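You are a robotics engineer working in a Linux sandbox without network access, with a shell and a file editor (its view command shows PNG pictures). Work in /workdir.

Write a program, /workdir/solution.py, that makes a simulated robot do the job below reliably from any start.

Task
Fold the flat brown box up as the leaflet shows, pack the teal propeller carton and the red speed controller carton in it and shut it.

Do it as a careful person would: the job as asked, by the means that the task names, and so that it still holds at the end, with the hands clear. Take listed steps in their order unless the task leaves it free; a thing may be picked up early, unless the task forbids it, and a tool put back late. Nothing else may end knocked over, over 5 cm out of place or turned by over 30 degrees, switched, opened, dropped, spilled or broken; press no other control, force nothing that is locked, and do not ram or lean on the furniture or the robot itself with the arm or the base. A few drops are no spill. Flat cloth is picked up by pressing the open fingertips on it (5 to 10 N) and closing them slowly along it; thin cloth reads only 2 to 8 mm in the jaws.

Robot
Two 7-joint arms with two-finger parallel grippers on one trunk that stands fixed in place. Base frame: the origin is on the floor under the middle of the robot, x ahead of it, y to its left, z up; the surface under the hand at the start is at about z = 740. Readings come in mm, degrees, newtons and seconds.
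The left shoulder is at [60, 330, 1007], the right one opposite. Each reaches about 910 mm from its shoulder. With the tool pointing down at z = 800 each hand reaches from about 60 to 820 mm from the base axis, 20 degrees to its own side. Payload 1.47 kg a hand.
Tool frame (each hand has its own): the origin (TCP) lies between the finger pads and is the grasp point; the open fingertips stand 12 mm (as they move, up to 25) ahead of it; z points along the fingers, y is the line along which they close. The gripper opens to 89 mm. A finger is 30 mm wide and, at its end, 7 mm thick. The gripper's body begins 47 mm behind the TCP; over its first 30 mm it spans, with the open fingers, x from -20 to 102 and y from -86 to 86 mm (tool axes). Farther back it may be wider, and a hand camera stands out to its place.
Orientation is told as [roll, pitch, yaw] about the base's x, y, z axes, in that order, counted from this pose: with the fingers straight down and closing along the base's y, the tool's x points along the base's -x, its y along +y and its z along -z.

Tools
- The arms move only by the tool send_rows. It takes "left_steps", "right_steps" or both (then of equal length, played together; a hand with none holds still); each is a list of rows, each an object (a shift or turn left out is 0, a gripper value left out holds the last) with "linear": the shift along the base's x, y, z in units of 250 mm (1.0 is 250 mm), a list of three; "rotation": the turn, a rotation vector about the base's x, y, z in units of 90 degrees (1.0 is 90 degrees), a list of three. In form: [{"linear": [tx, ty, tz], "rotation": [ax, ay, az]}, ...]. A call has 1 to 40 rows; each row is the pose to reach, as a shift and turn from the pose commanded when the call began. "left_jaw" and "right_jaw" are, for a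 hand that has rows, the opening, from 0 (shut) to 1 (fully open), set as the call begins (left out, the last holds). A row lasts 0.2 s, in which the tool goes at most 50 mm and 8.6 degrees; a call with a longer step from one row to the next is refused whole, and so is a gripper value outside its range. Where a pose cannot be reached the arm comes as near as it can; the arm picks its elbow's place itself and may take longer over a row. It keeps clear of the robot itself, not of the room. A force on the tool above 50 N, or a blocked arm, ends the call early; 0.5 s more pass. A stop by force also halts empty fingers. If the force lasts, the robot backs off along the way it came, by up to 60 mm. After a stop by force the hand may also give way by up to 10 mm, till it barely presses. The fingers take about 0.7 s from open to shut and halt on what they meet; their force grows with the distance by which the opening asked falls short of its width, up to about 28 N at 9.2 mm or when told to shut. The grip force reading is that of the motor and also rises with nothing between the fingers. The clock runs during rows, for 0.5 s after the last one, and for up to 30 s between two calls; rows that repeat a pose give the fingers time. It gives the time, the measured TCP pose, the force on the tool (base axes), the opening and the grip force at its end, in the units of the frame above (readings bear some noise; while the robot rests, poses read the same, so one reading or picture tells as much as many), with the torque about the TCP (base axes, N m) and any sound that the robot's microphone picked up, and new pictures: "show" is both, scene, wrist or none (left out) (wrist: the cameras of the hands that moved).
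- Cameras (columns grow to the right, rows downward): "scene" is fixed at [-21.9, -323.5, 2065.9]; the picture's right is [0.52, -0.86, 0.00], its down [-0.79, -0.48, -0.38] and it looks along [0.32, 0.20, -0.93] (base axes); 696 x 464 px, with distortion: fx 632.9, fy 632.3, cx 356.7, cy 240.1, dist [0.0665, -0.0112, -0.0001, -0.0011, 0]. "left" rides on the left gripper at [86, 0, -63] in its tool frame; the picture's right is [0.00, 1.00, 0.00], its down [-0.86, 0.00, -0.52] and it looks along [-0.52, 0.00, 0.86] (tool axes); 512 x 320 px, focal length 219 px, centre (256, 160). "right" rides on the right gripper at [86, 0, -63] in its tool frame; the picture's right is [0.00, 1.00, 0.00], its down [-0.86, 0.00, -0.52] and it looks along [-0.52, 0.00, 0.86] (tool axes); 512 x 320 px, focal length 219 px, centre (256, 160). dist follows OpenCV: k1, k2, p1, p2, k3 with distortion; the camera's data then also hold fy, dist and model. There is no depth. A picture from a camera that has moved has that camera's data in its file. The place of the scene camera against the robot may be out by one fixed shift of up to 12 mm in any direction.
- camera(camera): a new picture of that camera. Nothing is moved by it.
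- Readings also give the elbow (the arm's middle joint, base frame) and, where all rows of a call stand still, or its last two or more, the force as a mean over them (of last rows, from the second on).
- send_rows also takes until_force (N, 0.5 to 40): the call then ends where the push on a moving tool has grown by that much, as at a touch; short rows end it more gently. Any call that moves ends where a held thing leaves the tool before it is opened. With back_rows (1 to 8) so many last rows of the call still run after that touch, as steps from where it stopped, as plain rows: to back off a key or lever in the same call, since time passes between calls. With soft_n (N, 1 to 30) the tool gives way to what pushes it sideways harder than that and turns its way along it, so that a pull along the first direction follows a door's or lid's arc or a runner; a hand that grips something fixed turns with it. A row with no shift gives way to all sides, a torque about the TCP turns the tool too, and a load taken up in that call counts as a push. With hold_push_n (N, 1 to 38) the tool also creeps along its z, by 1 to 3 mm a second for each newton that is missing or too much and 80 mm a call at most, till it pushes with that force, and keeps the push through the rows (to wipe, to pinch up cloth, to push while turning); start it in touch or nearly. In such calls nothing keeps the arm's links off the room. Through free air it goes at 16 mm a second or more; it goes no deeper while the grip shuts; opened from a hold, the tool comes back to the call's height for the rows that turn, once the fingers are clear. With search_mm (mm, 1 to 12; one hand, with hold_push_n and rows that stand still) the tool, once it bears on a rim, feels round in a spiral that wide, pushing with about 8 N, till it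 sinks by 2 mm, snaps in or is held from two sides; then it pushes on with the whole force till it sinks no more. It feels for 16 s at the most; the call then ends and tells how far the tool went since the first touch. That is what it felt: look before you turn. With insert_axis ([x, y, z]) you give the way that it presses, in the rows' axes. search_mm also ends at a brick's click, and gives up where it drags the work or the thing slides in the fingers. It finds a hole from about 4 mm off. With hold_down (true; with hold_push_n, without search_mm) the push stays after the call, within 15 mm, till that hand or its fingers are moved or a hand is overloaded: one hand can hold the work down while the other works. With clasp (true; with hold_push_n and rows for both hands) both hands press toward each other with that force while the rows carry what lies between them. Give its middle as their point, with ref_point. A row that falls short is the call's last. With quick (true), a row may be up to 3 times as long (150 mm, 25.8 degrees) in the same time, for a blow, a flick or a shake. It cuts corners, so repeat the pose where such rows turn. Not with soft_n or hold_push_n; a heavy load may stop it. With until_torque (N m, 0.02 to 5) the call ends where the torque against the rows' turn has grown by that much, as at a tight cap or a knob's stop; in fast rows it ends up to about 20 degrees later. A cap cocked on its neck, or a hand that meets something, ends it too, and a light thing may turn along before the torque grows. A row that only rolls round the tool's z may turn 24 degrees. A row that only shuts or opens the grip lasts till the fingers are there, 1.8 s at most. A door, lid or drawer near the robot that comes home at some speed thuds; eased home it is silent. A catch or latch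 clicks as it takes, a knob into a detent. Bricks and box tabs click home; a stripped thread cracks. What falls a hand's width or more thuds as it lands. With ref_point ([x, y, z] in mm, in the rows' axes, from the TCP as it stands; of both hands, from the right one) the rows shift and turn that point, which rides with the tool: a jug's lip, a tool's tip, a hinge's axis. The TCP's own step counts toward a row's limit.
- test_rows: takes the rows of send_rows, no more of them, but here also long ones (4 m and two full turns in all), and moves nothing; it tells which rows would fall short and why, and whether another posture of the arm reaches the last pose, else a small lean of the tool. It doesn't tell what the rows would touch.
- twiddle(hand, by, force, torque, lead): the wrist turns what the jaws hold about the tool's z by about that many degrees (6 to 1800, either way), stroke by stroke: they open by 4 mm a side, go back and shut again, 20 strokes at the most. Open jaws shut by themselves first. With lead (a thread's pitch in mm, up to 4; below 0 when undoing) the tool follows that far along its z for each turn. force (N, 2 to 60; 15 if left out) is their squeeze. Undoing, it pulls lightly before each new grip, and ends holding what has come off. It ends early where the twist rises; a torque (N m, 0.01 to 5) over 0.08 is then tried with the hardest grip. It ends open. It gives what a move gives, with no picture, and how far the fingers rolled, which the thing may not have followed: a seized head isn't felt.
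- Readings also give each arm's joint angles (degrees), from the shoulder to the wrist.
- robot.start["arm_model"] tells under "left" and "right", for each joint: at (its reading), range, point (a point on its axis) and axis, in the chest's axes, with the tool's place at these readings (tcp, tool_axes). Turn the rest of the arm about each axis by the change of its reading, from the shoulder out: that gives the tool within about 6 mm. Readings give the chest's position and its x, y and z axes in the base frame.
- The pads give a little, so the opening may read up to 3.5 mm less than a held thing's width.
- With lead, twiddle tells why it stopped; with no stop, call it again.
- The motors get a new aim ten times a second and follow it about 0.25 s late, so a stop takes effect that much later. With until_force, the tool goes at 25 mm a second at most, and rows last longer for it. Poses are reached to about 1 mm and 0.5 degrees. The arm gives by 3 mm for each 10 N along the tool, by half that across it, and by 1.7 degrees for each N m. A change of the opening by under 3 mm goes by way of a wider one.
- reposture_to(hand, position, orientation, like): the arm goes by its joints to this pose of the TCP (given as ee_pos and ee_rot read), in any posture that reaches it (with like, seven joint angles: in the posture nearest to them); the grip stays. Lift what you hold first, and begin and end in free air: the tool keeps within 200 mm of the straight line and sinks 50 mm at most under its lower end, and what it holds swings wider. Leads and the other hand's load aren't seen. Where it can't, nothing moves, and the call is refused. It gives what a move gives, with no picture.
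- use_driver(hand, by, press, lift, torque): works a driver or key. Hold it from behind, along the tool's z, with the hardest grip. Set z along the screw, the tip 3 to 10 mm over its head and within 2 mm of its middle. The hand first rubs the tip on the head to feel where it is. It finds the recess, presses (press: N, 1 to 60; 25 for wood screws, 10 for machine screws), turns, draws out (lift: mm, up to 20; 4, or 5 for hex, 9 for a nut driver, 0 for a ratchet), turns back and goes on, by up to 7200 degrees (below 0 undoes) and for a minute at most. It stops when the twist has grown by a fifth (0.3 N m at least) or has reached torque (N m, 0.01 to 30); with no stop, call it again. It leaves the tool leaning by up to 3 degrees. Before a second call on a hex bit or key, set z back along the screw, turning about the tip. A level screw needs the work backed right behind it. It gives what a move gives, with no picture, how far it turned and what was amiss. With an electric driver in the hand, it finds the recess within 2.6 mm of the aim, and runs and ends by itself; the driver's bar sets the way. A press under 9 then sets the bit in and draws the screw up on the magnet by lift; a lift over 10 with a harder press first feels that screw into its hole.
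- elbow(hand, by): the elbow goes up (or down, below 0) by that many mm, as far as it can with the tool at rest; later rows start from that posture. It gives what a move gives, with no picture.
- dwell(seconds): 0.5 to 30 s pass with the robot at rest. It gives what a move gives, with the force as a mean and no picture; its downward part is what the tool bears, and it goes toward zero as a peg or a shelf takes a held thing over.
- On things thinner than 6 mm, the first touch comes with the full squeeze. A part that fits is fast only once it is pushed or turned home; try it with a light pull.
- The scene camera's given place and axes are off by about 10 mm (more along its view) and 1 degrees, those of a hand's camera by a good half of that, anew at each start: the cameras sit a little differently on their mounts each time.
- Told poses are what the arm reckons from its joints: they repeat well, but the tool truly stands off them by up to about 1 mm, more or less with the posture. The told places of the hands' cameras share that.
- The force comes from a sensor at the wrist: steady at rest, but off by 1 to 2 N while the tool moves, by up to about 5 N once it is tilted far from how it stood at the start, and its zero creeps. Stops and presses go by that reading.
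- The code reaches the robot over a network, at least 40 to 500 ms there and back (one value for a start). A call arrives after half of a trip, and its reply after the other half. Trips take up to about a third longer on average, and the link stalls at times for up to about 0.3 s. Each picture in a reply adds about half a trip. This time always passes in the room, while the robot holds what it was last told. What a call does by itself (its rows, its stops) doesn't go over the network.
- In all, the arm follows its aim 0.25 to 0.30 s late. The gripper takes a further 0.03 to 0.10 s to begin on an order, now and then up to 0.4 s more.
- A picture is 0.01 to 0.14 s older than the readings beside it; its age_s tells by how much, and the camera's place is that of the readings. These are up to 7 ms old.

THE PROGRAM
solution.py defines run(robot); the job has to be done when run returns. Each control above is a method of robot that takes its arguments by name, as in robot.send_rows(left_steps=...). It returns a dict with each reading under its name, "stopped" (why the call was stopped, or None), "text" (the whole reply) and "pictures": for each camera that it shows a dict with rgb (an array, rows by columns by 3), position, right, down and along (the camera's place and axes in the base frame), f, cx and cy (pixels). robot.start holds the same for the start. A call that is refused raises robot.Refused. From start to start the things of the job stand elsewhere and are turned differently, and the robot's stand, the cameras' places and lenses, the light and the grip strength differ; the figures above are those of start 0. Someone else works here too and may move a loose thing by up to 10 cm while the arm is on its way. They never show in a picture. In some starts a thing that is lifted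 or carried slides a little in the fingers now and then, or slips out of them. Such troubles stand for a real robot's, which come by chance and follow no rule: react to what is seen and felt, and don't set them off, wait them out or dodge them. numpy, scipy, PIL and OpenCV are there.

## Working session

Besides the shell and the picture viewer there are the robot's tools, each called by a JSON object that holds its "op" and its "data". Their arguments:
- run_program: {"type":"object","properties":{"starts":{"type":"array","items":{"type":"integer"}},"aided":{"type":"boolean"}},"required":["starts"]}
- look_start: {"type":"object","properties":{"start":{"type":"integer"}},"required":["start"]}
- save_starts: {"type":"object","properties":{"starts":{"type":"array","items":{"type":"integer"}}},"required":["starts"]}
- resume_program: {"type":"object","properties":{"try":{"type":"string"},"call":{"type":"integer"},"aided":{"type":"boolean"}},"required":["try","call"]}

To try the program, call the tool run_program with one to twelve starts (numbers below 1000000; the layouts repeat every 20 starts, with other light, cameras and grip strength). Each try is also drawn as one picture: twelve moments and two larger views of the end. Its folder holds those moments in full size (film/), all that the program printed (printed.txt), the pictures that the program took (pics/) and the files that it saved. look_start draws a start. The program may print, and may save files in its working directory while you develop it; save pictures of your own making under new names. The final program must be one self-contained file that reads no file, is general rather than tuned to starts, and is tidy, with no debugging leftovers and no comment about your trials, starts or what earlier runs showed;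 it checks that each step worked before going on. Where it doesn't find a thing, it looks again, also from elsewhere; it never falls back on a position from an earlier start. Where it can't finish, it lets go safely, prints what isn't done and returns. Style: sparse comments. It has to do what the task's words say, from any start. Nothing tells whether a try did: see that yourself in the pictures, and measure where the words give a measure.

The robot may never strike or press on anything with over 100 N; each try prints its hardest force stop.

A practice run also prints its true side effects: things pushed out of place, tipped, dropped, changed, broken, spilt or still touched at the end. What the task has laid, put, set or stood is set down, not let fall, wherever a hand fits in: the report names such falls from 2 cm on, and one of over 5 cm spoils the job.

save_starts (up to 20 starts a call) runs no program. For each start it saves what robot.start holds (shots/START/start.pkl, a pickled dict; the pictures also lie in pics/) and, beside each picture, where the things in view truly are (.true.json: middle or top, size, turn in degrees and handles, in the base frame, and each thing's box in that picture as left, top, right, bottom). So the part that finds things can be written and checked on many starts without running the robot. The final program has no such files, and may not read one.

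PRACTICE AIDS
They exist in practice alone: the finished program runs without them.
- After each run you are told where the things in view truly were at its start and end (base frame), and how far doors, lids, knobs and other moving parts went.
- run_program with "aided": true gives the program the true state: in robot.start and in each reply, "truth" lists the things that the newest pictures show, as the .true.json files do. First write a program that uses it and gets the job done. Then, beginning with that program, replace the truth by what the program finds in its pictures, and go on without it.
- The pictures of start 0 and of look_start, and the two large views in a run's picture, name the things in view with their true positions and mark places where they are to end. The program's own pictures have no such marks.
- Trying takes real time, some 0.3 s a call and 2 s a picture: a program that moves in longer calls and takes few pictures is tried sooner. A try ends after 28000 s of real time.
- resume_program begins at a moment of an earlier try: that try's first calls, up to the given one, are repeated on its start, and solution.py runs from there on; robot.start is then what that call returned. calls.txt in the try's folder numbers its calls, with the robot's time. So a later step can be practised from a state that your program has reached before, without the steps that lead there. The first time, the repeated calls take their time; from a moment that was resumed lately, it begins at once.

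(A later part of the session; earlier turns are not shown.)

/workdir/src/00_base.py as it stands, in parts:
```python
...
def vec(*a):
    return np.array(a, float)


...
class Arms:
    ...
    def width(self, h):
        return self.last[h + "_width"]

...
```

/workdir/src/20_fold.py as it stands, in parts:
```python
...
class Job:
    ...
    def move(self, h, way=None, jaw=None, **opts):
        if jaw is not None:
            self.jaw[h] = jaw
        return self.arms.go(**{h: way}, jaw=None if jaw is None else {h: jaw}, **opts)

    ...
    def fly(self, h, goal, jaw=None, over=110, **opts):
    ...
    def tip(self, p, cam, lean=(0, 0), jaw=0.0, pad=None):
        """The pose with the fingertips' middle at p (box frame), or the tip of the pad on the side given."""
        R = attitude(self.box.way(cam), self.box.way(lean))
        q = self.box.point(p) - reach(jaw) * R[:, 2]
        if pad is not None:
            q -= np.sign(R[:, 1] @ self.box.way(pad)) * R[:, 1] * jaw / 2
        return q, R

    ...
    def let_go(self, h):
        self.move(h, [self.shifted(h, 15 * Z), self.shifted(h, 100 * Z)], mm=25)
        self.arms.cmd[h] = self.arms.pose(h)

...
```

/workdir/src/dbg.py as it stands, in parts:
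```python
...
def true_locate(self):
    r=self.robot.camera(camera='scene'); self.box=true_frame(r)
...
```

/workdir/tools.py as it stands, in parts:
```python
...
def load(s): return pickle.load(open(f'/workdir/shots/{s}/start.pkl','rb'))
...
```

```bash
cd /workdir && ls && ls runs | tail -5 && cat build.sh last.sh view.sh && cat src/00_base.py && cat src/20_fold.py
```

```text
__pycache__
build.sh
last.sh
pics
runs
shots
solution.py
src
start0
tmp
tools.py
view.sh
024_start8
025_start8
026_start8
027_start8
028_start8
cd /workdir; cat src/00_base.py <(echo; echo) src/20_fold.py <(echo; echo) src/dbg.py src/exp.py > solution.py; python3 -m py_compile solution.py
d=$(ls -d /workdir/runs/* | tail -1); cat $d/log.txt | cut -c1-${1:-260}; tail -5 $d/printed.txt | cut -c1-300
d=$(ls -d /workdir/runs/* | tail -1); cd /workdir; python3 -c "
from tools import *
import glob
ps=[p for p in sorted(glob.glob('$d/pics/*.png')) if any(k in p for k in '$1'.split(','))][-${2:-4}:]
print(ps)
grid([np.array(Image.open(p).convert('RGB')) for p in ps],${3:-2},'tmp/a.png',${4:-1})
"
import math
import re
import numpy as np
import cv2
from scipy.spatial.transform import Rotation as Rot

DOWN = np.diag([-1.0, 1.0, -1.0])
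X, Y, Z = np.eye(3)
HANDS = ("left", "right")


def vec(*a):
    return np.array(a, float)


def unit(v):
    v = np.asarray(v, float)
    return v / np.linalg.norm(v)


def turn(axis, deg):
    return Rot.from_rotvec(unit(axis) * math.radians(deg)).as_matrix()


def rotvec(R):
    return np.degrees(Rot.from_matrix(R).as_rotvec())


def from_rpy(rpy):
    return Rot.from_euler("xyz", rpy, degrees=True).as_matrix() @ DOWN


def to_rpy(R):
    return Rot.from_matrix(R @ DOWN).as_euler("xyz", degrees=True)


def blend(a, b, s):
    w = Rot.from_matrix(b[1] @ a[1].T).as_rotvec()
    return a[0] + (b[0] - a[0]) * s, Rot.from_rotvec(w * s).as_matrix() @ a[1]


class Arms:
    """Absolute poses (position, rotation matrix) on top of the relative rows."""

    def __init__(self, robot):
        self.robot = robot
        self.last = robot.start
        self.cmd = {h: self.pose(h) for h in HANDS}

    def pose(self, h):
        return np.array(self.last[h + "_ee_pos"], float), from_rpy(self.last[h + "_ee_rot"])

    def force(self, h):
        return np.array(self.last[h + "_wrist_force"], float)

    def width(self, h):
        return self.last[h + "_width"]

    def rows(self, h, poses):
        p0, R0 = self.cmd[h]
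        return [{"linear": ((p - p0) / 250).tolist(), "rotation": (rotvec(R @ R0.T) / 90).tolist()} for p, R in poses]

    def go(self, left=None, right=None, jaw=None, mm=40.0, deg=8.0, hold=0, **opts):
        """Passes through the poses given for each hand, both hands keeping step; jaw is in mm."""
        ways = {h: w if isinstance(w, list) else [w] for h, w in (("left", left), ("right", right)) if w is not None}
        for h in jaw or {}:
            ways.setdefault(h, [self.cmd[h]])
        legs = max(len(w) for w in ways.values())
        ways = {h: [self.cmd[h]] + w + w[-1:] * (legs - len(w)) for h, w in ways.items()}
        path = {h: [] for h in ways}
        for i in range(legs):
            n = max(max(np.linalg.norm(w[i + 1][0] - w[i][0]) / mm,
                        np.linalg.norm(rotvec(w[i + 1][1] @ w[i][1].T)) / deg) for w in ways.values())
            n = max(1, math.ceil(n - 1e-6))
            for h, w in ways.items():
                path[h] += [blend(w[i], w[i + 1], k / n) for k in range(1, n + 1)]
        for h in path:
            path[h] += path[h][-1:] * hold
        while any(path.values()):
            n = 40
            for h, p in path.items():
                far = [k for k, q in enumerate(p[:n]) if np.linalg.norm(rotvec(q[1] @ self.cmd[h][1].T)) > 150]
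                n = min([n] + far)
            args = {h + "_steps": self.rows(h, p[:n]) for h, p in path.items()}
            args.update({h + "_jaw": float(np.clip(w / 89.0, 0, 1)) for h, w in (jaw or {}).items()})
            self.last = self.robot.send_rows(**args, **opts)
            for h in path:
                self.cmd[h] = self.reached(h, path[h][:n])
                path[h] = path[h][n:]
            if self.last["stopped"]:
                break
        return self.last["stopped"]

    def reached(self, h, rows):
        why = self.last["stopped"]
        if not why:
            return rows[-1]
        row = re.search(r"row (\d+)", why)
        if not row or "on the row's line" not in why:
            return self.pose(h)
        rows = [self.cmd[h]] + rows[:int(row.group(1))]
        fine = [blend(a, b, s) for a, b in zip(rows[-5:], rows[-5:][1:]) for s in np.linspace(0, 1, 21)]
        return min(fine, key=lambda q: np.linalg.norm(q[0] - self.pose(h)[0]))

    def look(self, cam):
        return self.robot.camera(camera=cam)["pictures"][cam]
class Unfinished(Exception):
    pass


def reach(jaw):
    """How far the fingertips stand ahead of the TCP at this opening."""
    return math.sqrt(55.0 ** 2 - (jaw / 2 - 9) ** 2) - 29.8


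def attitude(cam, lean=(0, 0, 0)):
    """Fingers down, the camera toward cam, the wrist leant toward lean by its length in degrees."""
    x = unit([cam[0], cam[1], 0])
    R = np.column_stack([x, np.cross(-Z, x), -Z])
    deg = np.linalg.norm(lean)
    return turn(np.cross(Z, lean), deg) @ R if deg > 1e-6 else R


def split(h, R):
    """The inverse of attitude: the yaw within what this wrist can turn, and the lean."""
    axis = np.cross(Z, -R[:, 2])
    s = np.linalg.norm(axis)
    deg = math.degrees(math.atan2(s, -R[2, 2]))
    lean = np.cross(axis, Z) / s * deg if s > 1e-6 else np.zeros(3)
    x = (turn(axis, -deg) @ R if s > 1e-6 else R)[:, 0]
    low = -35 if h == "left" else -325
    return (math.degrees(math.atan2(-x[1], -x[0])) - low) % 360 + low, lean


def other(h):
    return "left" if h == "right" else "right"


class Frame:
    """The box's frame: u away from the robot, v toward the lid, z up from the bench."""

    def __init__(self, origin, v):
        self.origin = np.array(origin, float)
        v = unit([v[0], v[1], 0])
        u = np.cross(v, Z)
        self.axes = np.column_stack([u if u[0] > 0 else -u, v, Z])

    def point(self, p):
        return self.origin + np.asarray(p, float) @ self.axes.T

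    def way(self, d):
        return self.axes[:, :len(d)] @ np.asarray(d, float)

    def local(self, p):
        return (np.asarray(p, float) - self.origin) @ self.axes


class Job:
    def __init__(self, robot):
        self.robot = robot
        self.arms = Arms(robot)
        self.jaw = {h: self.arms.width(h) for h in HANDS}
        self.box = None

    # ---- moving ----

    def move(self, h, way=None, jaw=None, **opts):
        if jaw is not None:
            self.jaw[h] = jaw
        return self.arms.go(**{h: way}, jaw=None if jaw is None else {h: jaw}, **opts)

    def shifted(self, h, d):
        return self.arms.cmd[h][0] + d, self.arms.cmd[h][1]

    def route(self, h, goal, over):
        (p0, R0), (p1, R1) = self.arms.cmd[h], goal
        z = self.table + over
        a, b = vec(p0[0], p0[1], max(p0[2], z)), vec(p1[0], p1[1], max(p1[2], z))
        (y0, l0), (y1, l1) = split(h, R0), split(h, R1)
        n = max(1, math.ceil(abs(y1 - y0) / 45))
        way = [(a, R0)]
        for s in np.arange(1, n + 1) / n:
            way.append((a + (b - a) * s, attitude(turn(Z, y0 + (y1 - y0) * s) @ -X, l0 + (l1 - l0) * s)))
        return way + [goal]

    def fly(self, h, goal, jaw=None, over=110, **opts):
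        way = self.route(h, goal, over)
        if jaw is not None and abs(jaw - self.jaw[h]) > 1 and way[0][0][2] > self.arms.cmd[h][0][2] + 1:
            self.move(h, way.pop(0))
        why = self.move(h, way, jaw, **opts)
        if not why and np.linalg.norm(self.arms.pose(h)[0] - goal[0]) > 1.5:
            self.arms.cmd[h] = self.arms.pose(h)
            why = self.move(h, goal)
        if why or np.linalg.norm(self.arms.pose(h)[0] - goal[0]) > 6:
            self.log("fly", h, self.arms.last["text"][:900], self.arms.last[h + "_joint angles"])
            raise Unfinished(f"the {h} hand did not get to its place ({why})")

    def tip(self, p, cam, lean=(0, 0), jaw=0.0, pad=None):
        """The pose with the fingertips' middle at p (box frame), or the tip of the pad on the side given."""
        R = attitude(self.box.way(cam), self.box.way(lean))
        q = self.box.point(p) - reach(jaw) * R[:, 2]
        if pad is not None:
            q -= np.sign(R[:, 1] @ self.box.way(pad)) * R[:, 1] * jaw / 2
        return q, R

    def felt(self, h):
        return self.arms.force(h) @ self.box.axes

    def side_of(self, h):
        """+1 for the hand at the lid's end, -1 for the hand at the front."""
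        return 1 if (self.box.axes[1, 1] > 0) == (h == "left") else -1

    def hand_at(self, end):
        return "left" if self.side_of("left") == end else "right"

    def park(self, h):
        y = 330 if h == "left" else -230
        self.fly(h, (vec(430, y, self.table + 200), attitude(X)), over=150)

    def hold(self, h, u, v, lean=30, push=30):
        e = self.side_of(h)
        at = lambda dv, z: self.tip((u, v + e * dv, z), (1, 0), (0, lean * e))
        self.fly(h, at(0, 14), jaw=0)
        if not self.move(h, at(0, -2), mm=2.5, until_force=3):
            raise Unfinished("the holding hand found no card")
        self.log("touch", h)
        self.move(h, self.shifted(h, self.box.way((0, e * lean / 6, -push * 0.36))), mm=4)
        self.log("press", h)
        self.move(h, self.arms.cmd[h], hold=4, hold_push_n=push, hold_down=True)
        self.arms.cmd[h] = self.arms.pose(h)
        self.log("hold", h)

    def let_go(self, h):
        self.move(h, [self.shifted(h, 15 * Z), self.shifted(h, 100 * Z)], mm=25)
        self.arms.cmd[h] = self.arms.pose(h)

    # ---- folding ----

    def pry(self, h, hinge, out, length, cam, preload, angle, crease=4.0):
        """Lifts a flat flap by pressing a pad on its edge, far enough to leave it standing off the bench."""
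        hinge, out, jaw = vec(*hinge), vec(*out), 40.0
        at = lambda r, z: self.tip((*(hinge + out * r), z), cam, 7 * out, jaw, out)
        self.fly(h, at(length + 8, 7), jaw)
        free = self.felt(h)
        self.move(h, at(length + 8, -3), mm=2, until_force=2)
        z = (self.arms.pose(h)[0] - at(length + 8, 0)[0])[2]
        self.log("bench", h, z)
        r, push = length + 2, 0.0
        while push < preload - 2 and r > length - 24:
            r -= min(9.0, (preload - push) * 0.7)
            self.move(h, at(r, z - 0.3), mm=4, hold=1)
            push = (self.felt(h) - free)[:2] @ out
            self.log("preload", h, r - length, push)
        edge = r + push * 0.6 - length

        def arc(deg):
            c, s = math.cos(math.radians(deg)), math.sin(math.radians(deg))
            t = crease * min(1, deg / 10)
            return at(edge + length * c - 0.6 * (push * c + t * s), z + length * s - 0.3 * (push * s - t * c))

        for a, b, mm in ((0, 15, 2), (15, 30, 3), (30, 45, 4), (45, angle, 4)):
            self.move(h, [arc(t) for t in np.linspace(a, b, 4)[1:]], mm=mm)
            self.log("pried", h, b)
        self.move(h, [arc(angle * 0.7), at(length + 8, length * math.sin(math.radians(angle * 0.45)))], mm=8)
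        self.log("left", h)
        return edge

    def sweep(self, h, hinge, out, length, cam, start, to, under=12, limit=24):
        """Carries the edge of a flap that stands off the bench on a pad, then pushes it over with the fingertip."""
        hinge, out, jaw = vec(*hinge), vec(*out), 40.0
        at = lambda r, z: self.tip((*(hinge + out * r), z), cam, 7 * out, jaw, out)
        arm = length - 9

        def on(deg):
            c, s = math.cos(math.radians(deg)), math.sin(math.radians(deg))
            if deg <= 90:
                return at(length * c + 1.5 * s - np.interp(deg, (30, 90), (7, 3)), max(4, 1.5 + length * s - under))
            return at(arm * c + 1.5 * s - 2, 1.5 + arm * s - 1.5 * c)

        low = max(4, length * math.sin(math.radians(start)) - under)
        self.move(h, [at(length + 8, low), on(start)], mm=8)
        self.log("under", h)
        degs = list(np.arange(start + 12, to, 12)) + [to]
        self.move(h, [on(d) for d in degs], mm=9, hold=1)
        self.log("swept", h)
        for _ in range(5):
            high = (self.arms.pose(h)[0] - on(to)[0])[2]
            if high < 0.7 or np.linalg.norm(self.felt(h)) > limit:
                break
            self.move(h, self.shifted(h, self.box.way((*(-out * high * 0.4), -min(high * 1.3, 5)))), mm=3, hold=1)
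            self.log("more", h, high)
        self.move(h, [on(d) for d in degs[::-1] if d >= 90] + [on(70), at(length * 0.8, length + 25)], mm=14)
        self.log("back", h)

    def side(self, h, s):
        v = -10 * self.side_of(other(h))
        cam = (0, self.side_of(h))
        off = self.pry(h, (s * 86.5, v), (s, 0), 49.5, cam, 14, 50)
        true_locate(self)
        self.sweep(h, (s * 86.5, 3 * v), (s, 0), 49.5, cam, 22, 160)

    def ear(self, h, s):
        e = self.side_of(h)
        at = lambda du, dv, z=16, jaw=0: self.tip((s * (86.5 + du), e * (73.3 + dv), z), (0, e), jaw=jaw)
        self.fly(h, at(52, 32), 0)
        self.move(h, [at(0, 36), at(-12, 34)], mm=10)
        self.log("ear1", h)
        self.move(h, at(-10, 26, jaw=60), jaw=60, hold=2)
        self.log("ear2", h)
        self.move(h, [at(-10, -5, jaw=60), at(-3, -32, jaw=60)], mm=8)
        self.log("ear3", h)
        self.move(h, at(-1.5, -32, jaw=10), jaw=0, hold=5)
        self.log("ear4", h, self.arms.width(h))
        self.move(h, at(-3, -32, jaw=18), jaw=18, hold=1)
        self.move(h, at(-3, -32, 80, jaw=18), mm=15)
        self.log("ear5", h)

    def front(self, h):
        out, cam = (0, -1), (1, 0)
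        self.pry(h, (0, -129), out, 49, cam, 14, 65)
        true_locate(self)
        at = lambda v, z: self.tip((0, v, z), cam, (0, -10), 40, out)
        for v, z in ((-185, 8), (-168, 8), (-160, 20), (-150, 35), (-135, 52), (-115, 68), (-95, 78), (-76, 82), (-60, 80)):
            self.move(h, at(v, z), mm=6, hold=1)
            self.log("carry", h, v, z)
        self.move(h, [at(-100, 85), at(-150, 80), at(-160, 110)], mm=15)
        self.log("rest", h)

    def roll(self, h):
        at = lambda v, z, lean=0: self.tip((0, v, z), (1, 0), (0, -lean))
        self.fly(h, at(-165, 60), 0, over=125)
        self.move(h, [at(v, z) for v, z in ((-140, 60), (-115, 70), (-95, 78), (-75, 80))], mm=8)
        for v, z in ((-58, 78), (-46, 70), (-38, 58), (-36, 46), (-38, 34), (-44, 24), (-52, 18), (-62, 14), (-72, 12)):
            self.move(h, at(v, z), mm=6, hold=1)
            self.log("roll", h, v, z)
            if self.felt(h)[2] > 25:
                break
        self.arms.look("left")
        self.move(h, [at(-40, 30), at(-30, 60), at(-40, 120)], mm=10, hold=1)
        self.log("up", h)

    def shove(self, h, edge, along, distance):
        """Pushes the flat blank by its edge with both open fingertips."""
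        edge, along = vec(*edge), vec(*along)
        at = lambda d, z: self.tip((*(edge + along * (d - 15.5)), z), along if self.box.way(along) @ (1, 1, 0) > 0 else -along, jaw=80)
        self.fly(h, at(-10, 7), 80)
        self.move(h, at(-10, -3), mm=2, until_force=2)
        z = (self.arms.pose(h)[0] - at(-10, 0)[0])[2] + 0.8
        self.move(h, [at(-10, z), at(distance, z)], mm=12, hold=1)
        self.log("shoved", h)
        self.move(h, [at(distance - 8, z), at(distance - 8, 60)], mm=20)
```

```bash
cd /workdir && cat src/dbg.py && cat src/exp.py && cat tools.py
```

```text
SHORT={'left side':'sL','right side':'sR','left front ear':'efL','right front ear':'efR','left back ear':'ebL','right back ear':'ebR','front wall':'fw','wall top':'top','inner wall':'in','back wall':'bw','lid':'lid','left lid wing':'wL','right lid wing':'wR','lid flap':'flap'}
def things(r): return {t['name'].replace('flat brown box ',''):t for t in r.get('truth',[])}
def angles(r):
    T=things(r); return ' '.join(f"{s}={T[k]['now']:.0f}" for k,s in SHORT.items() if k in T and abs(T[k]['now'])>=1)
def true_frame(r):
    T=things(r); b=T['flat brown box']; c=vec(*b['centre']); c[2]=740
    return Frame(c,turn(Z,b['yaw'])@Y)
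def notes(r): return [l[:170] for l in r['text'].split('\n') if any(w in l for w in ('short','leant','sound','click','heard'))]
def f1(v): return '['+' '.join(f'{x:.1f}' for x in v)+']'
def _log(self,tag,h,*more):
    r=self.arms.last; p,R=self.arms.pose(h); b=things(r).get('flat brown box')
    n=getattr(self.robot,'_n','')
    print(f"{r['t']:.0f}s",tag,h[0],*[f'{m:.1f}' if isinstance(m,float) else m for m in more],(r['stopped'] or '')[:7],f1(self.box.local(p+reach(self.arms.width(h))*R[:,2])),'F',f1(self.felt(h)),angles(r),
          *((f1(self.box.local(b['centre'])[:2]),round((b['yaw']-math.degrees(math.atan2(-self.box.axes[0,1],self.box.axes[1,1]))+180)%360-180),b['tilt'] or '') if b else ()),*notes(r))
Job.log=_log
def true_locate(self):
    r=self.robot.camera(camera='scene'); self.box=true_frame(r)
def quiet(f):
    import io,contextlib,traceback
    def g(robot):
        buf=io.StringIO()
        try:
            with contextlib.redirect_stdout(buf):
                try: f(robot)
                except Exception: print(traceback.format_exc()[-700:])
        finally:
            open("log.txt","w").write(buf.getvalue())
    return g
@quiet
def run(robot):
    j=Job(robot); j.table=740.; true_locate(j)
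    j.let_go('right'); j.park('right'); true_locate(j); j.hold('left',0,170); true_locate(j)
    for s in (-1,1):
        j.pry('right',(s*82,205),(s,0),41,(0,1),14,52); true_locate(j)
        j.sweep('right',(s*82,215),(s,0),41,(0,1),22,172,limit=18)
    j.let_go('left'); j.hold('left',0,150); true_locate(j)
    j.pry('right',(0,268.5),(0,1),40,(1,0),14,52); true_locate(j)
    j.sweep('right',(0,268.5),(0,1),40,(1,0),22,115)
    robot.camera(camera='scene')
import pickle, json, numpy as np, cv2
from PIL import Image
def load(s): return pickle.load(open(f'/workdir/shots/{s}/start.pkl','rb'))
def truth(s):
    T={}
    for c in ('scene','left','right'):
        for t in json.load(open(f'/workdir/shots/{s}/pics/000_{c}.true.json'))['things']:
            T.setdefault(t['name'],t)
    return T
def grid(ims, cols, path, scale=1):
    h=max(i.shape[0] for i in ims); w=max(i.shape[1] for i in ims)
    rows=(len(ims)+cols-1)//cols
    G=np.zeros((rows*h,cols*w,3),np.uint8)
    for k,i in enumerate(ims):
        G[k//cols*h:k//cols*h+i.shape[0],k%cols*w:k%cols*w+i.shape[1]]=i
    if scale!=1: G=cv2.resize(G,None,fx=scale,fy=scale,interpolation=cv2.INTER_CUBIC if scale>1 else cv2.INTER_AREA)
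    Image.fromarray(G).save(path)
def pic(path):
    c=json.load(open(path.replace('.png','.json'))); c={k:(np.array(v) if isinstance(v,list) else v) for k,v in c.items()}
    c['rgb']=np.array(Image.open(path).convert('RGB')); return c
def project(c,P):
    d=np.asarray(P,float)-c['position']; z=d@c['along']; x=d@c['right']/z; y=d@c['down']/z
    if 'dist' in c:
        k1,k2,p1,p2,k3=c['dist']; r=x*x+y*y; g=1+k1*r+k2*r*r+k3*r**3
        x,y=x*g+2*p1*x*y+p2*(r+2*x*x), y*g+p1*(r+2*y*y)+2*p2*x*y
    return np.stack([c['f']*x+c['cx'], c.get('fy',c['f'])*y+c['cy']],-1)
```

```bash
cd /workdir && ls runs/028_start8 runs/028_start8/film runs/028_start8/pics | head -50; tail -3 runs/028_start8/calls.txt | cut -c1-300; cat shots/8/pics/000_scene.true.json | python3 -c "
import json,sys
d=json.load(sys.stdin)
for t in d['things']: print(json.dumps(t)[:420])
"
```

```text
runs/028_start8:
calls.txt
film
film.png
log.txt
pics
printed.txt
solution.py

runs/028_start8/film:
00_241s.png
01_253s.png
02_258s.png
03_268s.png
04_283s.png
05_288s.png
06_315s.png
07_332s.png
08_334s.png
09_352s.png
10_359s.png
11_359s.png

runs/028_start8/pics:
174_scene.json
174_scene.png
177_scene.json
177_scene.png
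183_scene.json
183_scene.png
195_scene.json
195_scene.png
210_scene.json
210_scene.png
221_scene.json
221_scene.png
231_scene.json
231_scene.png
235_scene.json
235_scene.png
193 356.1 s send_rows
194 358.7 s send_rows
195 358.9 s camera
{"name": "flat brown box", "centre": [485.0, 188.0, 741.0], "size": [173.0, 153.0, 3.0], "yaw": -176.0, "tilt": 0, "foot_top_z": [740.0, 743.0], "box": [253, 167, 338, 247]}
{"name": "teal propeller carton", "centre": [389.0, -320.0, 750.0], "size": [90.0, 40.0, 20.0], "yaw": -37.0, "tilt": 0, "foot_top_z": [740.0, 760.0], "box": [460, 305, 507, 342]}
{"name": "flat brown box inside", "top": [485.0, 186.0, 743.0], "size": [146.0, 116.0], "yaw": -176.0}
{"name": "red speed controller carton", "centre": [493.0, -232.0, 750.0], "size": [58.0, 50.0, 20.0], "yaw": 114.0, "tilt": 0, "foot_top_z": [740.0, 760.0], "box": [445, 255, 473, 278]}
{"name": "flat brown box right side", "centre": [374.0, 181.0, 741.0], "moves": "turns", "axis": [-0.07, 1.0, 0.0], "pivot": [399.0, 182.0, 741.0], "now": 0.0, "shut_open": [90.0, 0.0], "box": [246, 227, 311, 264]}
{"name": "flat brown box lid flap", "centre": [504.0, -100.0, 741.0], "handles": [[505.0, -113.0, 741.0]], "moves": "turns", "axis": [-1.0, -0.07, 0.0], "pivot": [503.0, -80.0, 741.0], "now": 0.0, "shut_open": [90.0, 0.0], "box": [390, 212, 424, 270]}
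{"name": "flat brown box back wall", "centre": [492.0, 87.0, 741.0], "moves": "turns", "axis": [-1.0, -0.07, 0.0], "pivot": [490.0, 112.0, 741.0], "now": -0.0, "shut_open": [90.0, 0.0], "box": [312, 186, 357, 253]}
{"name": "flat brown box right back ear", "centre": [381.0, 80.0, 741.0], "handles": [[387.0, 60.0, 741.0]], "moves": "turns", "axis": [-1.0, -0.07, 0.0], "pivot": [378.0, 108.0, 741.0], "now": 0.0, "shut_open": [90.0, 0.0], "box": [304, 247, 333, 269]}
{"name": "flat brown box front wall", "centre": [479.0, 289.0, 741.0], "moves": "turns", "axis": [1.0, 0.07, 0.0], "pivot": [480.0, 264.0, 741.0], "now": -0.0, "shut_open": [90.0, 0.0], "box": [235, 161, 282, 226]}
{"name": "flat brown box right front ear", "centre": [368.0, 283.0, 741.0], "handles": [[370.0, 306.0, 741.0]], "moves": "turns", "axis": [1.0, 0.07, 0.0], "pivot": [369.0, 254.0, 741.0], "now": -0.0, "shut_open": [90.0, 0.0], "box": [226, 220, 254, 243]}
{"name": "flat brown box right lid wing", "centre": [398.0, -19.0, 741.0], "handles": [[384.0, -31.0, 741.0]], "moves": "turns", "axis": [-0.07, 1.0, 0.0], "pivot": [416.0, -14.0, 741.0], "now": 0.0, "shut_open": [90.0, 0.0], "box": [334, 252, 386, 284]}
{"name": "flat brown box wall top", "centre": [477.0, 317.0, 741.0], "moves": "turns", "axis": [1.0, 0.07, 0.0], "pivot": [477.0, 313.0, 741.0], "now": -0.0, "shut_open": [90.0, 0.0], "box": [233, 162, 264, 219]}
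{"name": "flat brown box left side", "centre": [596.0, 195.0, 741.0], "moves": "turns", "axis": [0.07, -1.0, 0.0], "pivot": [571.0, 194.0, 741.0], "now": 0.0, "shut_open": [90.0, 0.0], "box": [283, 156, 343, 185]}
{"name": "flat brown box lid", "centre": [498.0, -9.0, 741.0], "moves": "turns", "axis": [-1.0, -0.07, 0.0], "pivot": [493.0, 63.0, 741.0], "now": 0.0, "shut_open": [90.0, 0.0], "box": [332, 193, 410, 271]}
{"name": "flat brown box left back ear", "centre": [602.0, 95.0, 741.0], "handles": [[594.0, 73.0, 741.0]], "moves": "turns", "axis": [-1.0, -0.07, 0.0], "pivot": [601.0, 122.0, 741.0], "now": 0.0, "shut_open": [90.0, 0.0], "box": [337, 170, 362, 192]}
{"name": "flat brown box inner wall", "centre": [475.0, 344.0, 741.0], "handles": [[474.0, 360.0, 741.0]], "moves": "turns", "axis": [1.0, 0.07, 0.0], "pivot": [476.0, 320.0, 741.0], "now": 0.0, "shut_open": [90.0, 0.0], "box": [216, 157, 262, 219]}
```

View /workdir/start0/pics/000_scene.png

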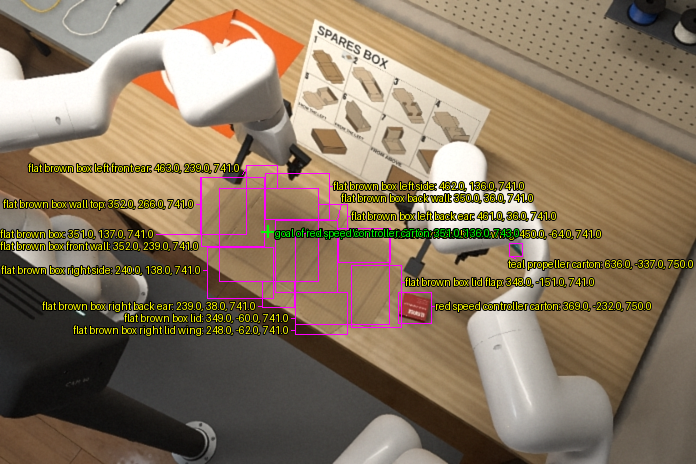

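View /workdir/runs/028_start8/film.png

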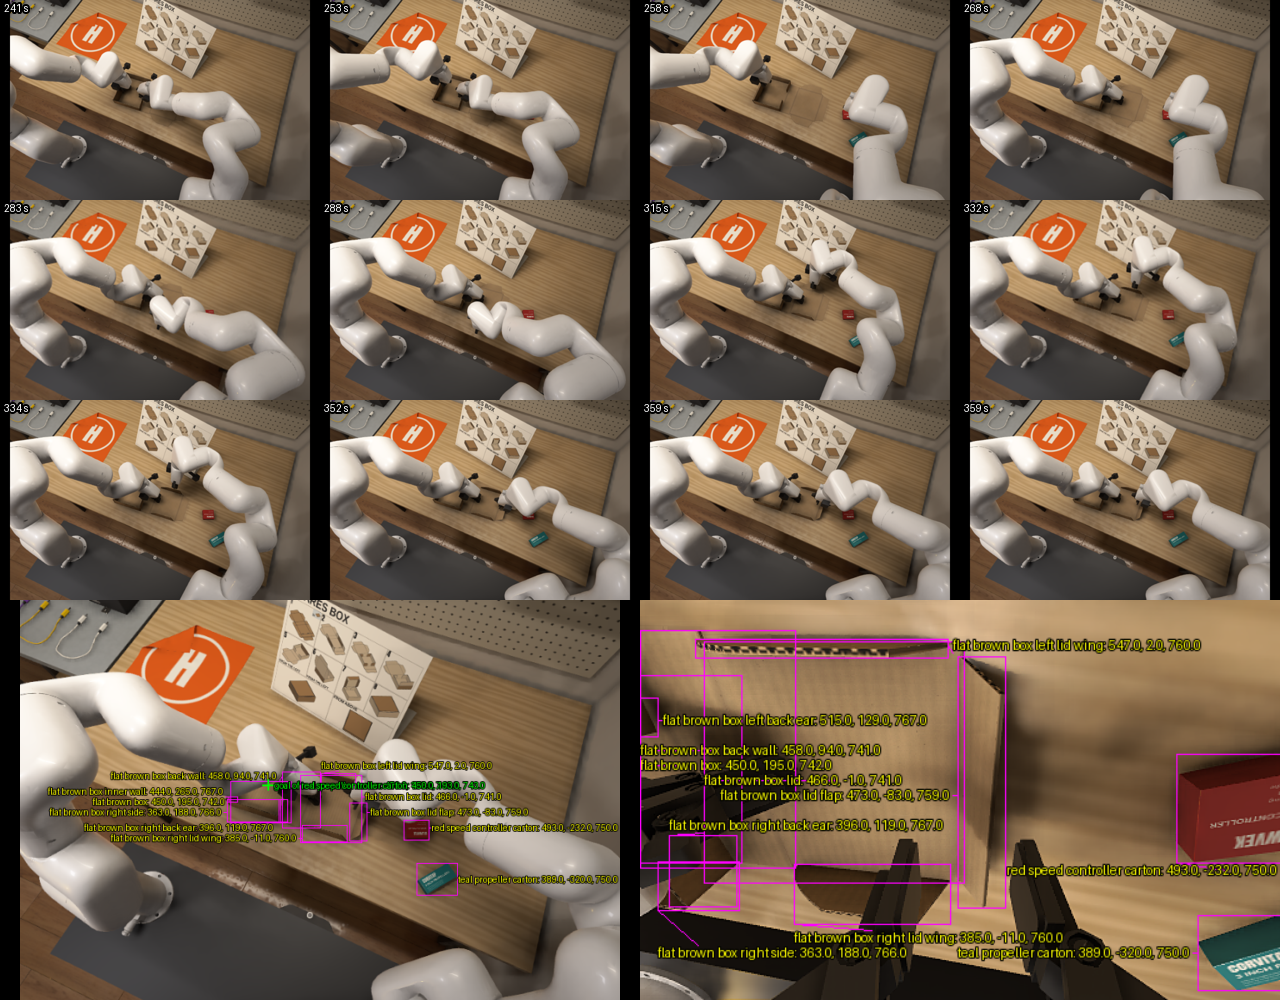

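```bash
cd /workdir && ls tmp | head -80; cat runs/028_start8/log.txt | cut -c1-200 | tail -12
```

```text
a.png
b.png
334s hold l  [1.2 150.4 2.9] F [-9.5 -5.1 31.0] sL=89 sR=89 ebL=94 ebR=94 fw=90 top=82 in=98 wL=93 wR=90 [-1.9 -1.2] 0 
340s bench r 0.9 stopped [-0.4 295.8 3.3] F [-0.2 -0.1 -0.2] sL=89 sR=89 ebL=94 ebR=94 fw=90 top=82 in=98 wL=93 wR=90 [0.0 0.0] 0 
342s preload r -7.0 11.9  [0.7 288.5 3.0] F [-1.7 11.9 3.7] sL=89 sR=89 ebL=94 ebR=94 fw=90 top=82 in=98 wL=93 wR=90 [0.0 0.0] 0 
343s preload r -8.5 13.6  [0.7 288.1 2.9] F [-3.2 13.6 4.7] sL=89 sR=89 ebL=94 ebR=94 fw=90 top=82 in=98 wL=93 wR=90 [0.0 0.0] 0 
345s pried r 15  [1.2 286.9 10.9] F [-1.5 13.0 -0.4] sL=89 sR=89 ebL=94 ebR=94 fw=90 top=82 in=98 wL=93 wR=90 flap=12 [0.0 0.0] 0 
347s pried r 30  [1.3 283.1 21.4] F [-0.8 12.7 2.4] sL=89 sR=89 ebL=94 ebR=94 fw=90 top=82 in=98 wL=93 wR=90 flap=27 [0.0 0.0] 0 
348s pried r 45  [1.3 276.1 30.9] F [-1.7 11.9 6.5] sL=89 sR=89 ebL=94 ebR=94 fw=90 top=82 in=98 wL=93 wR=90 flap=44 [0.0 0.0] 0 
350s pried r 52  [1.6 271.9 34.7] F [-2.7 11.6 8.9] sL=89 sR=89 ebL=94 ebR=94 fw=90 top=82 in=98 wL=93 wR=90 flap=52 [0.0 0.0] 0 
352s left r  [0.3 296.1 18.4] F [-0.1 -0.2 -0.1] sL=89 sR=89 ebL=94 ebR=94 fw=90 top=82 in=98 wL=93 wR=90 flap=23 [0.0 0.0] 0 
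354s under r  [-0.0 283.9 6.8] F [-2.1 8.9 2.8] sL=89 sR=89 ebL=94 ebR=94 fw=90 top=82 in=98 wL=93 wR=90 flap=23 [1.0 0.1] 0 
356s swept r  [0.1 236.4 31.3] F [-0.2 3.8 -1.0] sL=89 sR=89 ebL=94 ebR=94 fw=90 top=82 in=98 wL=93 wR=90 flap=115 [1.0 0.1] 0 
359s back r  [-0.5 281.0 67.1] F [-0.4 -0.4 -0.3] sL=89 sR=89 ebL=94 ebR=94 fw=90 top=82 in=98 wL=93 wR=90 flap=58 [1.0 0.1] 0 
```

```bash
cd /workdir && cat > src/exp.py <<'EOF'
def chain(bw,lid,flap,d=143,f=0):
    p=vec(76.4,1.5); a=0
    for ang,l in ((bw,49.1),(lid,d),(flap,f)):
        a+=ang; p=p+l*vec(math.cos(math.radians(a)),math.sin(math.radians(a)))
    return p,a
def grip_side(j,h,s):
    at=lambda d,jaw: j.tip((s*86.5,-42-d*0.64,28+d*0.77),(0,1),(0,-40),jaw)
    j.fly(h,at(50,40),40,over=130)
    j.move(h,at(0,0),mm=15); j.move(h,j.arms.cmd[h],jaw=0,hold=3)
    j.log('gripside',h,j.arms.width(h))
@quiet
def run(robot):
    j=Job(robot); j.table=740.; true_locate(j)
    j.let_go('left'); true_locate(j)
    grip_side(j,'left',-1)
    def on(bw,lid,flap,f):
        p,a=chain(bw,lid,flap,143,f)
        return j.tip((0,*p),(1,0),(0,90-a))
    j.fly('right',on(0,0,58,70),40,over=100)
    j.move('right',on(0,0,58,18),mm=15); j.move('right',j.arms.cmd['right'],jaw=0,hold=3); j.log('gripflap','right',j.arms.width('right'))
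    for t in (0.33,0.66,1):
        j.move('right',on(55*t,15*t,58,18),mm=12); j.log('lift','right')
    j.move('right',on(27,5,58,18),mm=15); j.log('lower','right')
    j.move('right',j.arms.cmd['right'],jaw=40,hold=3); j.log('open','right')
    j.move('right',on(27,5,58,80),mm=15); j.log('out','right')
    robot.camera(camera='scene')
EOF
./build.sh
```

```text
bash: ./build.sh: Permission denied
```

{"op": "resume_program", "data": {"try": "028_start8", "call": 195, "aided": true}}

```text
start 8: the program ran to its end; ended at 363 s after 3 calls; force stops 0; side effects: spares box lid is still touched; picture: runs/029_start8/film.png
truly, at the start (base frame, mm): flat brown box middle [485.0, 188.0, 741.0], turned -176.0 degrees; teal propeller carton middle [389.0, -320.0, 750.0], turned -37.0 degrees; flat brown box inside top [485.0, 186.0, 743.0], turned -176.0 degrees; red speed controller carton middle [493.0, -232.0, 750.0], turned 114.0 degrees; flat brown box right side middle [374.0, 181.0, 741.0], turned to 0.0 degrees (shut 90.0, open 0.0); flat brown box lid flap middle [504.0, -100.0, 741.0], turned to 0.0 degrees (shut 90.0, open 0.0); flat brown box back wall middle [492.0, 87.0, 741.0], turned to -0.0 degrees (shut 90.0, open 0.0); flat brown box right back ear middle [381.0, 80.0, 741.0], turned to 0.0 degrees (shut 90.0, open 0.0); flat brown box front wall middle [479.0, 289.0, 741.0], turned to -0.0 degrees (shut 90.0, open 0.0); flat brown box right front ear middle [368.0, 283.0, 741.0], turned to -0.0 degrees (shut 90.0, open 0.0); flat brown box right lid wing middle [398.0, -19.0, 741.0], turned to 0.0 degrees (shut 90.0, open 0.0); flat brown box wall top middle [477.0, 317.0, 741.0], turned to -0.0 degrees (shut 90.0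, open 0.0); flat brown box left side middle [596.0, 195.0, 741.0], turned to 0.0 degrees (shut 90.0, open 0.0); flat brown box lid middle [498.0, -9.0, 741.0], turned to 0.0 degrees (shut 90.0, open 0.0); flat brown box left back ear middle [602.0, 95.0, 741.0], turned to 0.0 degrees (shut 90.0, open 0.0); flat brown box inner wall middle [475.0, 344.0, 741.0], turned to 0.0 degrees (shut 90.0, open 0.0)
truly, at the end (base frame, mm): flat brown box middle [450.0, 195.0, 742.0], turned -175.0 degrees; teal propeller carton middle [389.0, -320.0, 750.0], turned -37.0 degrees; flat brown box inside top [450.0, 193.0, 743.0], turned -175.0 degrees; red speed controller carton middle [493.0, -232.0, 750.0], turned 114.0 degrees; flat brown box back wall middle [459.0, 94.0, 741.0], turned to -0.0 degrees (shut 90.0, open 0.0); flat brown box lid middle [467.0, -1.0, 741.0], turned to 0.0 degrees (shut 90.0, open 0.0); flat brown box right back ear middle [397.0, 119.0, 767.0], turned to 94.1 degrees (shut 90.0, open 0.0); flat brown box left lid wing middle [548.0, 2.0, 760.0], turned to 93.2 degrees (shut 90.0, open 0.0); flat brown box right lid wing middle [386.0, -12.0, 760.0], turned to 90.3 degrees (shut 90.0, open 0.0); flat brown box lid flap middle [474.0, -83.0, 759.0], turned to 58.3 degrees (shut 90.0, open 0.0); flat brown box left side middle [537.0, 203.0, 766.0], turned to 88.8 degrees (shut 90.0, open 0.0); flat brown box right side middle [363.0, 188.0, 766.0], turned to 88.8 degrees (shut 90.0, open 0.0); flat brown box inner wall middle [444.0, 265.0, 767.0], turned to 97.6 degrees (shut 90.0, open 0.0); flat brown box wall top middle [444.0, 268.0, 791.0], turned to 81.5 degrees (shut 90.0, open 0.0); flat brown box front wall middle [444.0, 272.0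, 766.0], turned to 89.5 degrees (shut 90.0, open 0.0); flat brown box left front ear middle [501.0, 273.0, 767.0], turned to 89.6 degrees (shut 90.0, open 0.0)
truly, parts that move: flat brown box right side turns from 90 (shut) to 0 (open) degrees: 0 at the start, 0 to 88.8 on the way, 88.8 at the end; flat brown box lid flap turns from 90 (shut) to 0 (open) degrees: 0 at the start, 0 to 114.6 on the way, 58.3 at the end; flat brown box back wall turns from 90 (shut) to 0 (open) degrees: -0 at the start, -0.2 to 0.4 on the way, -0 at the end; flat brown box right back ear turns from 90 (shut) to 0 (open) degrees: 0 at the start, 0 to 94.2 on the way, 94.1 at the end; flat brown box front wall turns from 90 (shut) to 0 (open) degrees: -0 at the start, -0 to 89.5 on the way, 89.5 at the end; flat brown box right front ear turns from 90 (shut) to 0 (open) degrees: -0 at the start, -0 to -0 on the way, -0 at the end; flat brown box right lid wing turns from 90 (shut) to 0 (open) degrees: 0 at the start, 0 to 172 on the way, 90.3 at the end; flat brown box wall top turns from 90 (shut) to 0 (open) degrees: -0 at the start, -0 to 81.7 on the way, 81.5 at the end
```

```bash
cd /workdir && ./last.sh; tail -1 $(ls -d runs/* | tail -1)/calls.txt
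```

```text
198 363.0 s send_rowsbash: ./last.sh: Permission denied
```

```bash
cd /workdir && chmod +x *.sh && ./build.sh && tail -5 solution.py
```

```text
        j.move('right',on(55*t,15*t,58,18),mm=12); j.log('lift','right')
    j.move('right',on(27,5,58,18),mm=15); j.log('lower','right')
    j.move('right',j.arms.cmd['right'],jaw=40,hold=3); j.log('open','right')
    j.move('right',on(27,5,58,80),mm=15); j.log('out','right')
    robot.camera(camera='scene')
```

{"op": "resume_program", "data": {"try": "028_start8", "call": 195, "aided": true}}

```text
start 8: the program ran to its end; ended at 376 s after 8 calls; force stops 0; side effects: none; picture: runs/030_start8/film.png
truly, at the start (base frame, mm): flat brown box middle [485.0, 188.0, 741.0], turned -176.0 degrees; teal propeller carton middle [389.0, -320.0, 750.0], turned -37.0 degrees; flat brown box inside top [485.0, 186.0, 743.0], turned -176.0 degrees; red speed controller carton middle [493.0, -232.0, 750.0], turned 114.0 degrees; flat brown box right side middle [374.0, 181.0, 741.0], turned to 0.0 degrees (shut 90.0, open 0.0); flat brown box lid flap middle [504.0, -100.0, 741.0], turned to 0.0 degrees (shut 90.0, open 0.0); flat brown box back wall middle [492.0, 87.0, 741.0], turned to -0.0 degrees (shut 90.0, open 0.0); flat brown box right back ear middle [381.0, 80.0, 741.0], turned to 0.0 degrees (shut 90.0, open 0.0); flat brown box front wall middle [479.0, 289.0, 741.0], turned to -0.0 degrees (shut 90.0, open 0.0); flat brown box right front ear middle [368.0, 283.0, 741.0], turned to -0.0 degrees (shut 90.0, open 0.0); flat brown box right lid wing middle [398.0, -19.0, 741.0], turned to 0.0 degrees (shut 90.0, open 0.0); flat brown box wall top middle [477.0, 317.0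, 741.0], turned to -0.0 degrees (shut 90.0, open 0.0); flat brown box left side middle [596.0, 195.0, 741.0], turned to 0.0 degrees (shut 90.0, open 0.0); flat brown box lid middle [498.0, -9.0, 741.0], turned to 0.0 degrees (shut 90.0, open 0.0); flat brown box left back ear middle [602.0, 95.0, 741.0], turned to 0.0 degrees (shut 90.0, open 0.0); flat brown box inner wall middle [475.0, 344.0, 741.0], turned to 0.0 degrees (shut 90.0, open 0.0)
truly, at the end (base frame, mm): flat brown box middle [444.0, 172.0, 742.0], turned -175.0 degrees; teal propeller carton middle [389.0, -320.0, 750.0], turned -37.0 degrees; flat brown box inside top [444.0, 170.0, 743.0], turned -175.0 degrees; red speed controller carton middle [493.0, -232.0, 750.0], turned 114.0 degrees; flat brown box wall top middle [437.0, 245.0, 791.0], turned to 79.5 degrees (shut 90.0, open 0.0); flat brown box lid flap middle [470.0, -106.0, 759.0], turned to 58.1 degrees (shut 90.0, open 0.0); flat brown box inner wall middle [437.0, 241.0, 768.0], turned to 99.5 degrees (shut 90.0, open 0.0); flat brown box right side middle [358.0, 163.0, 766.0], turned to 90.3 degrees (shut 90.0, open 0.0); flat brown box lid middle [462.0, -25.0, 741.0], turned to 0.0 degrees (shut 90.0, open 0.0); flat brown box left lid wing middle [543.0, -20.0, 760.0], turned to 93.2 degrees (shut 90.0, open 0.0); flat brown box left front ear middle [494.0, 250.0, 767.0], turned to 89.6 degrees (shut 90.0, open 0.0); flat brown box right lid wing middle [381.0, -36.0, 760.0], turned to 90.3 degrees (shut 90.0, open 0.0); flat brown box right back ear middle [392.0, 95.0, 766.0], turned to 93.8 degrees (shut 90.0, open 0.0); flat brown box left side middle [530.0, 180.0, 766.0], turned to 88.9 degrees (shut 90.0, open 0.0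); flat brown box back wall middle [453.0, 71.0, 742.0], turned to -0.0 degrees (shut 90.0, open 0.0); flat brown box left back ear middle [510.0, 106.0, 767.0], turned to 93.3 degrees (shut 90.0, open 0.0)
truly, parts that move: flat brown box right side turns from 90 (shut) to 0 (open) degrees: 0 at the start, 0 to 90.3 on the way, 90.3 at the end; flat brown box lid flap turns from 90 (shut) to 0 (open) degrees: 0 at the start, 0 to 58.3 on the way, 58.1 at the end; flat brown box back wall turns from 90 (shut) to 0 (open) degrees: -0 at the start, -0.2 to -0 on the way, -0 at the end; flat brown box right back ear turns from 90 (shut) to 0 (open) degrees: 0 at the start, 0 to 94.1 on the way, 93.8 at the end; flat brown box front wall turns from 90 (shut) to 0 (open) degrees: -0 at the start, -0 to -0 on the way, -0 at the end; flat brown box right front ear turns from 90 (shut) to 0 (open) degrees: -0 at the start, -0 to -0 on the way, -0 at the end; flat brown box right lid wing turns from 90 (shut) to 0 (open) degrees: 0 at the start, 0 to 90.3 on the way, 90.3 at the end; flat brown box wall top turns from 90 (shut) to 0 (open) degrees: -0 at the start, -0 to 81.5 on the way, 79.5 at the end
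```

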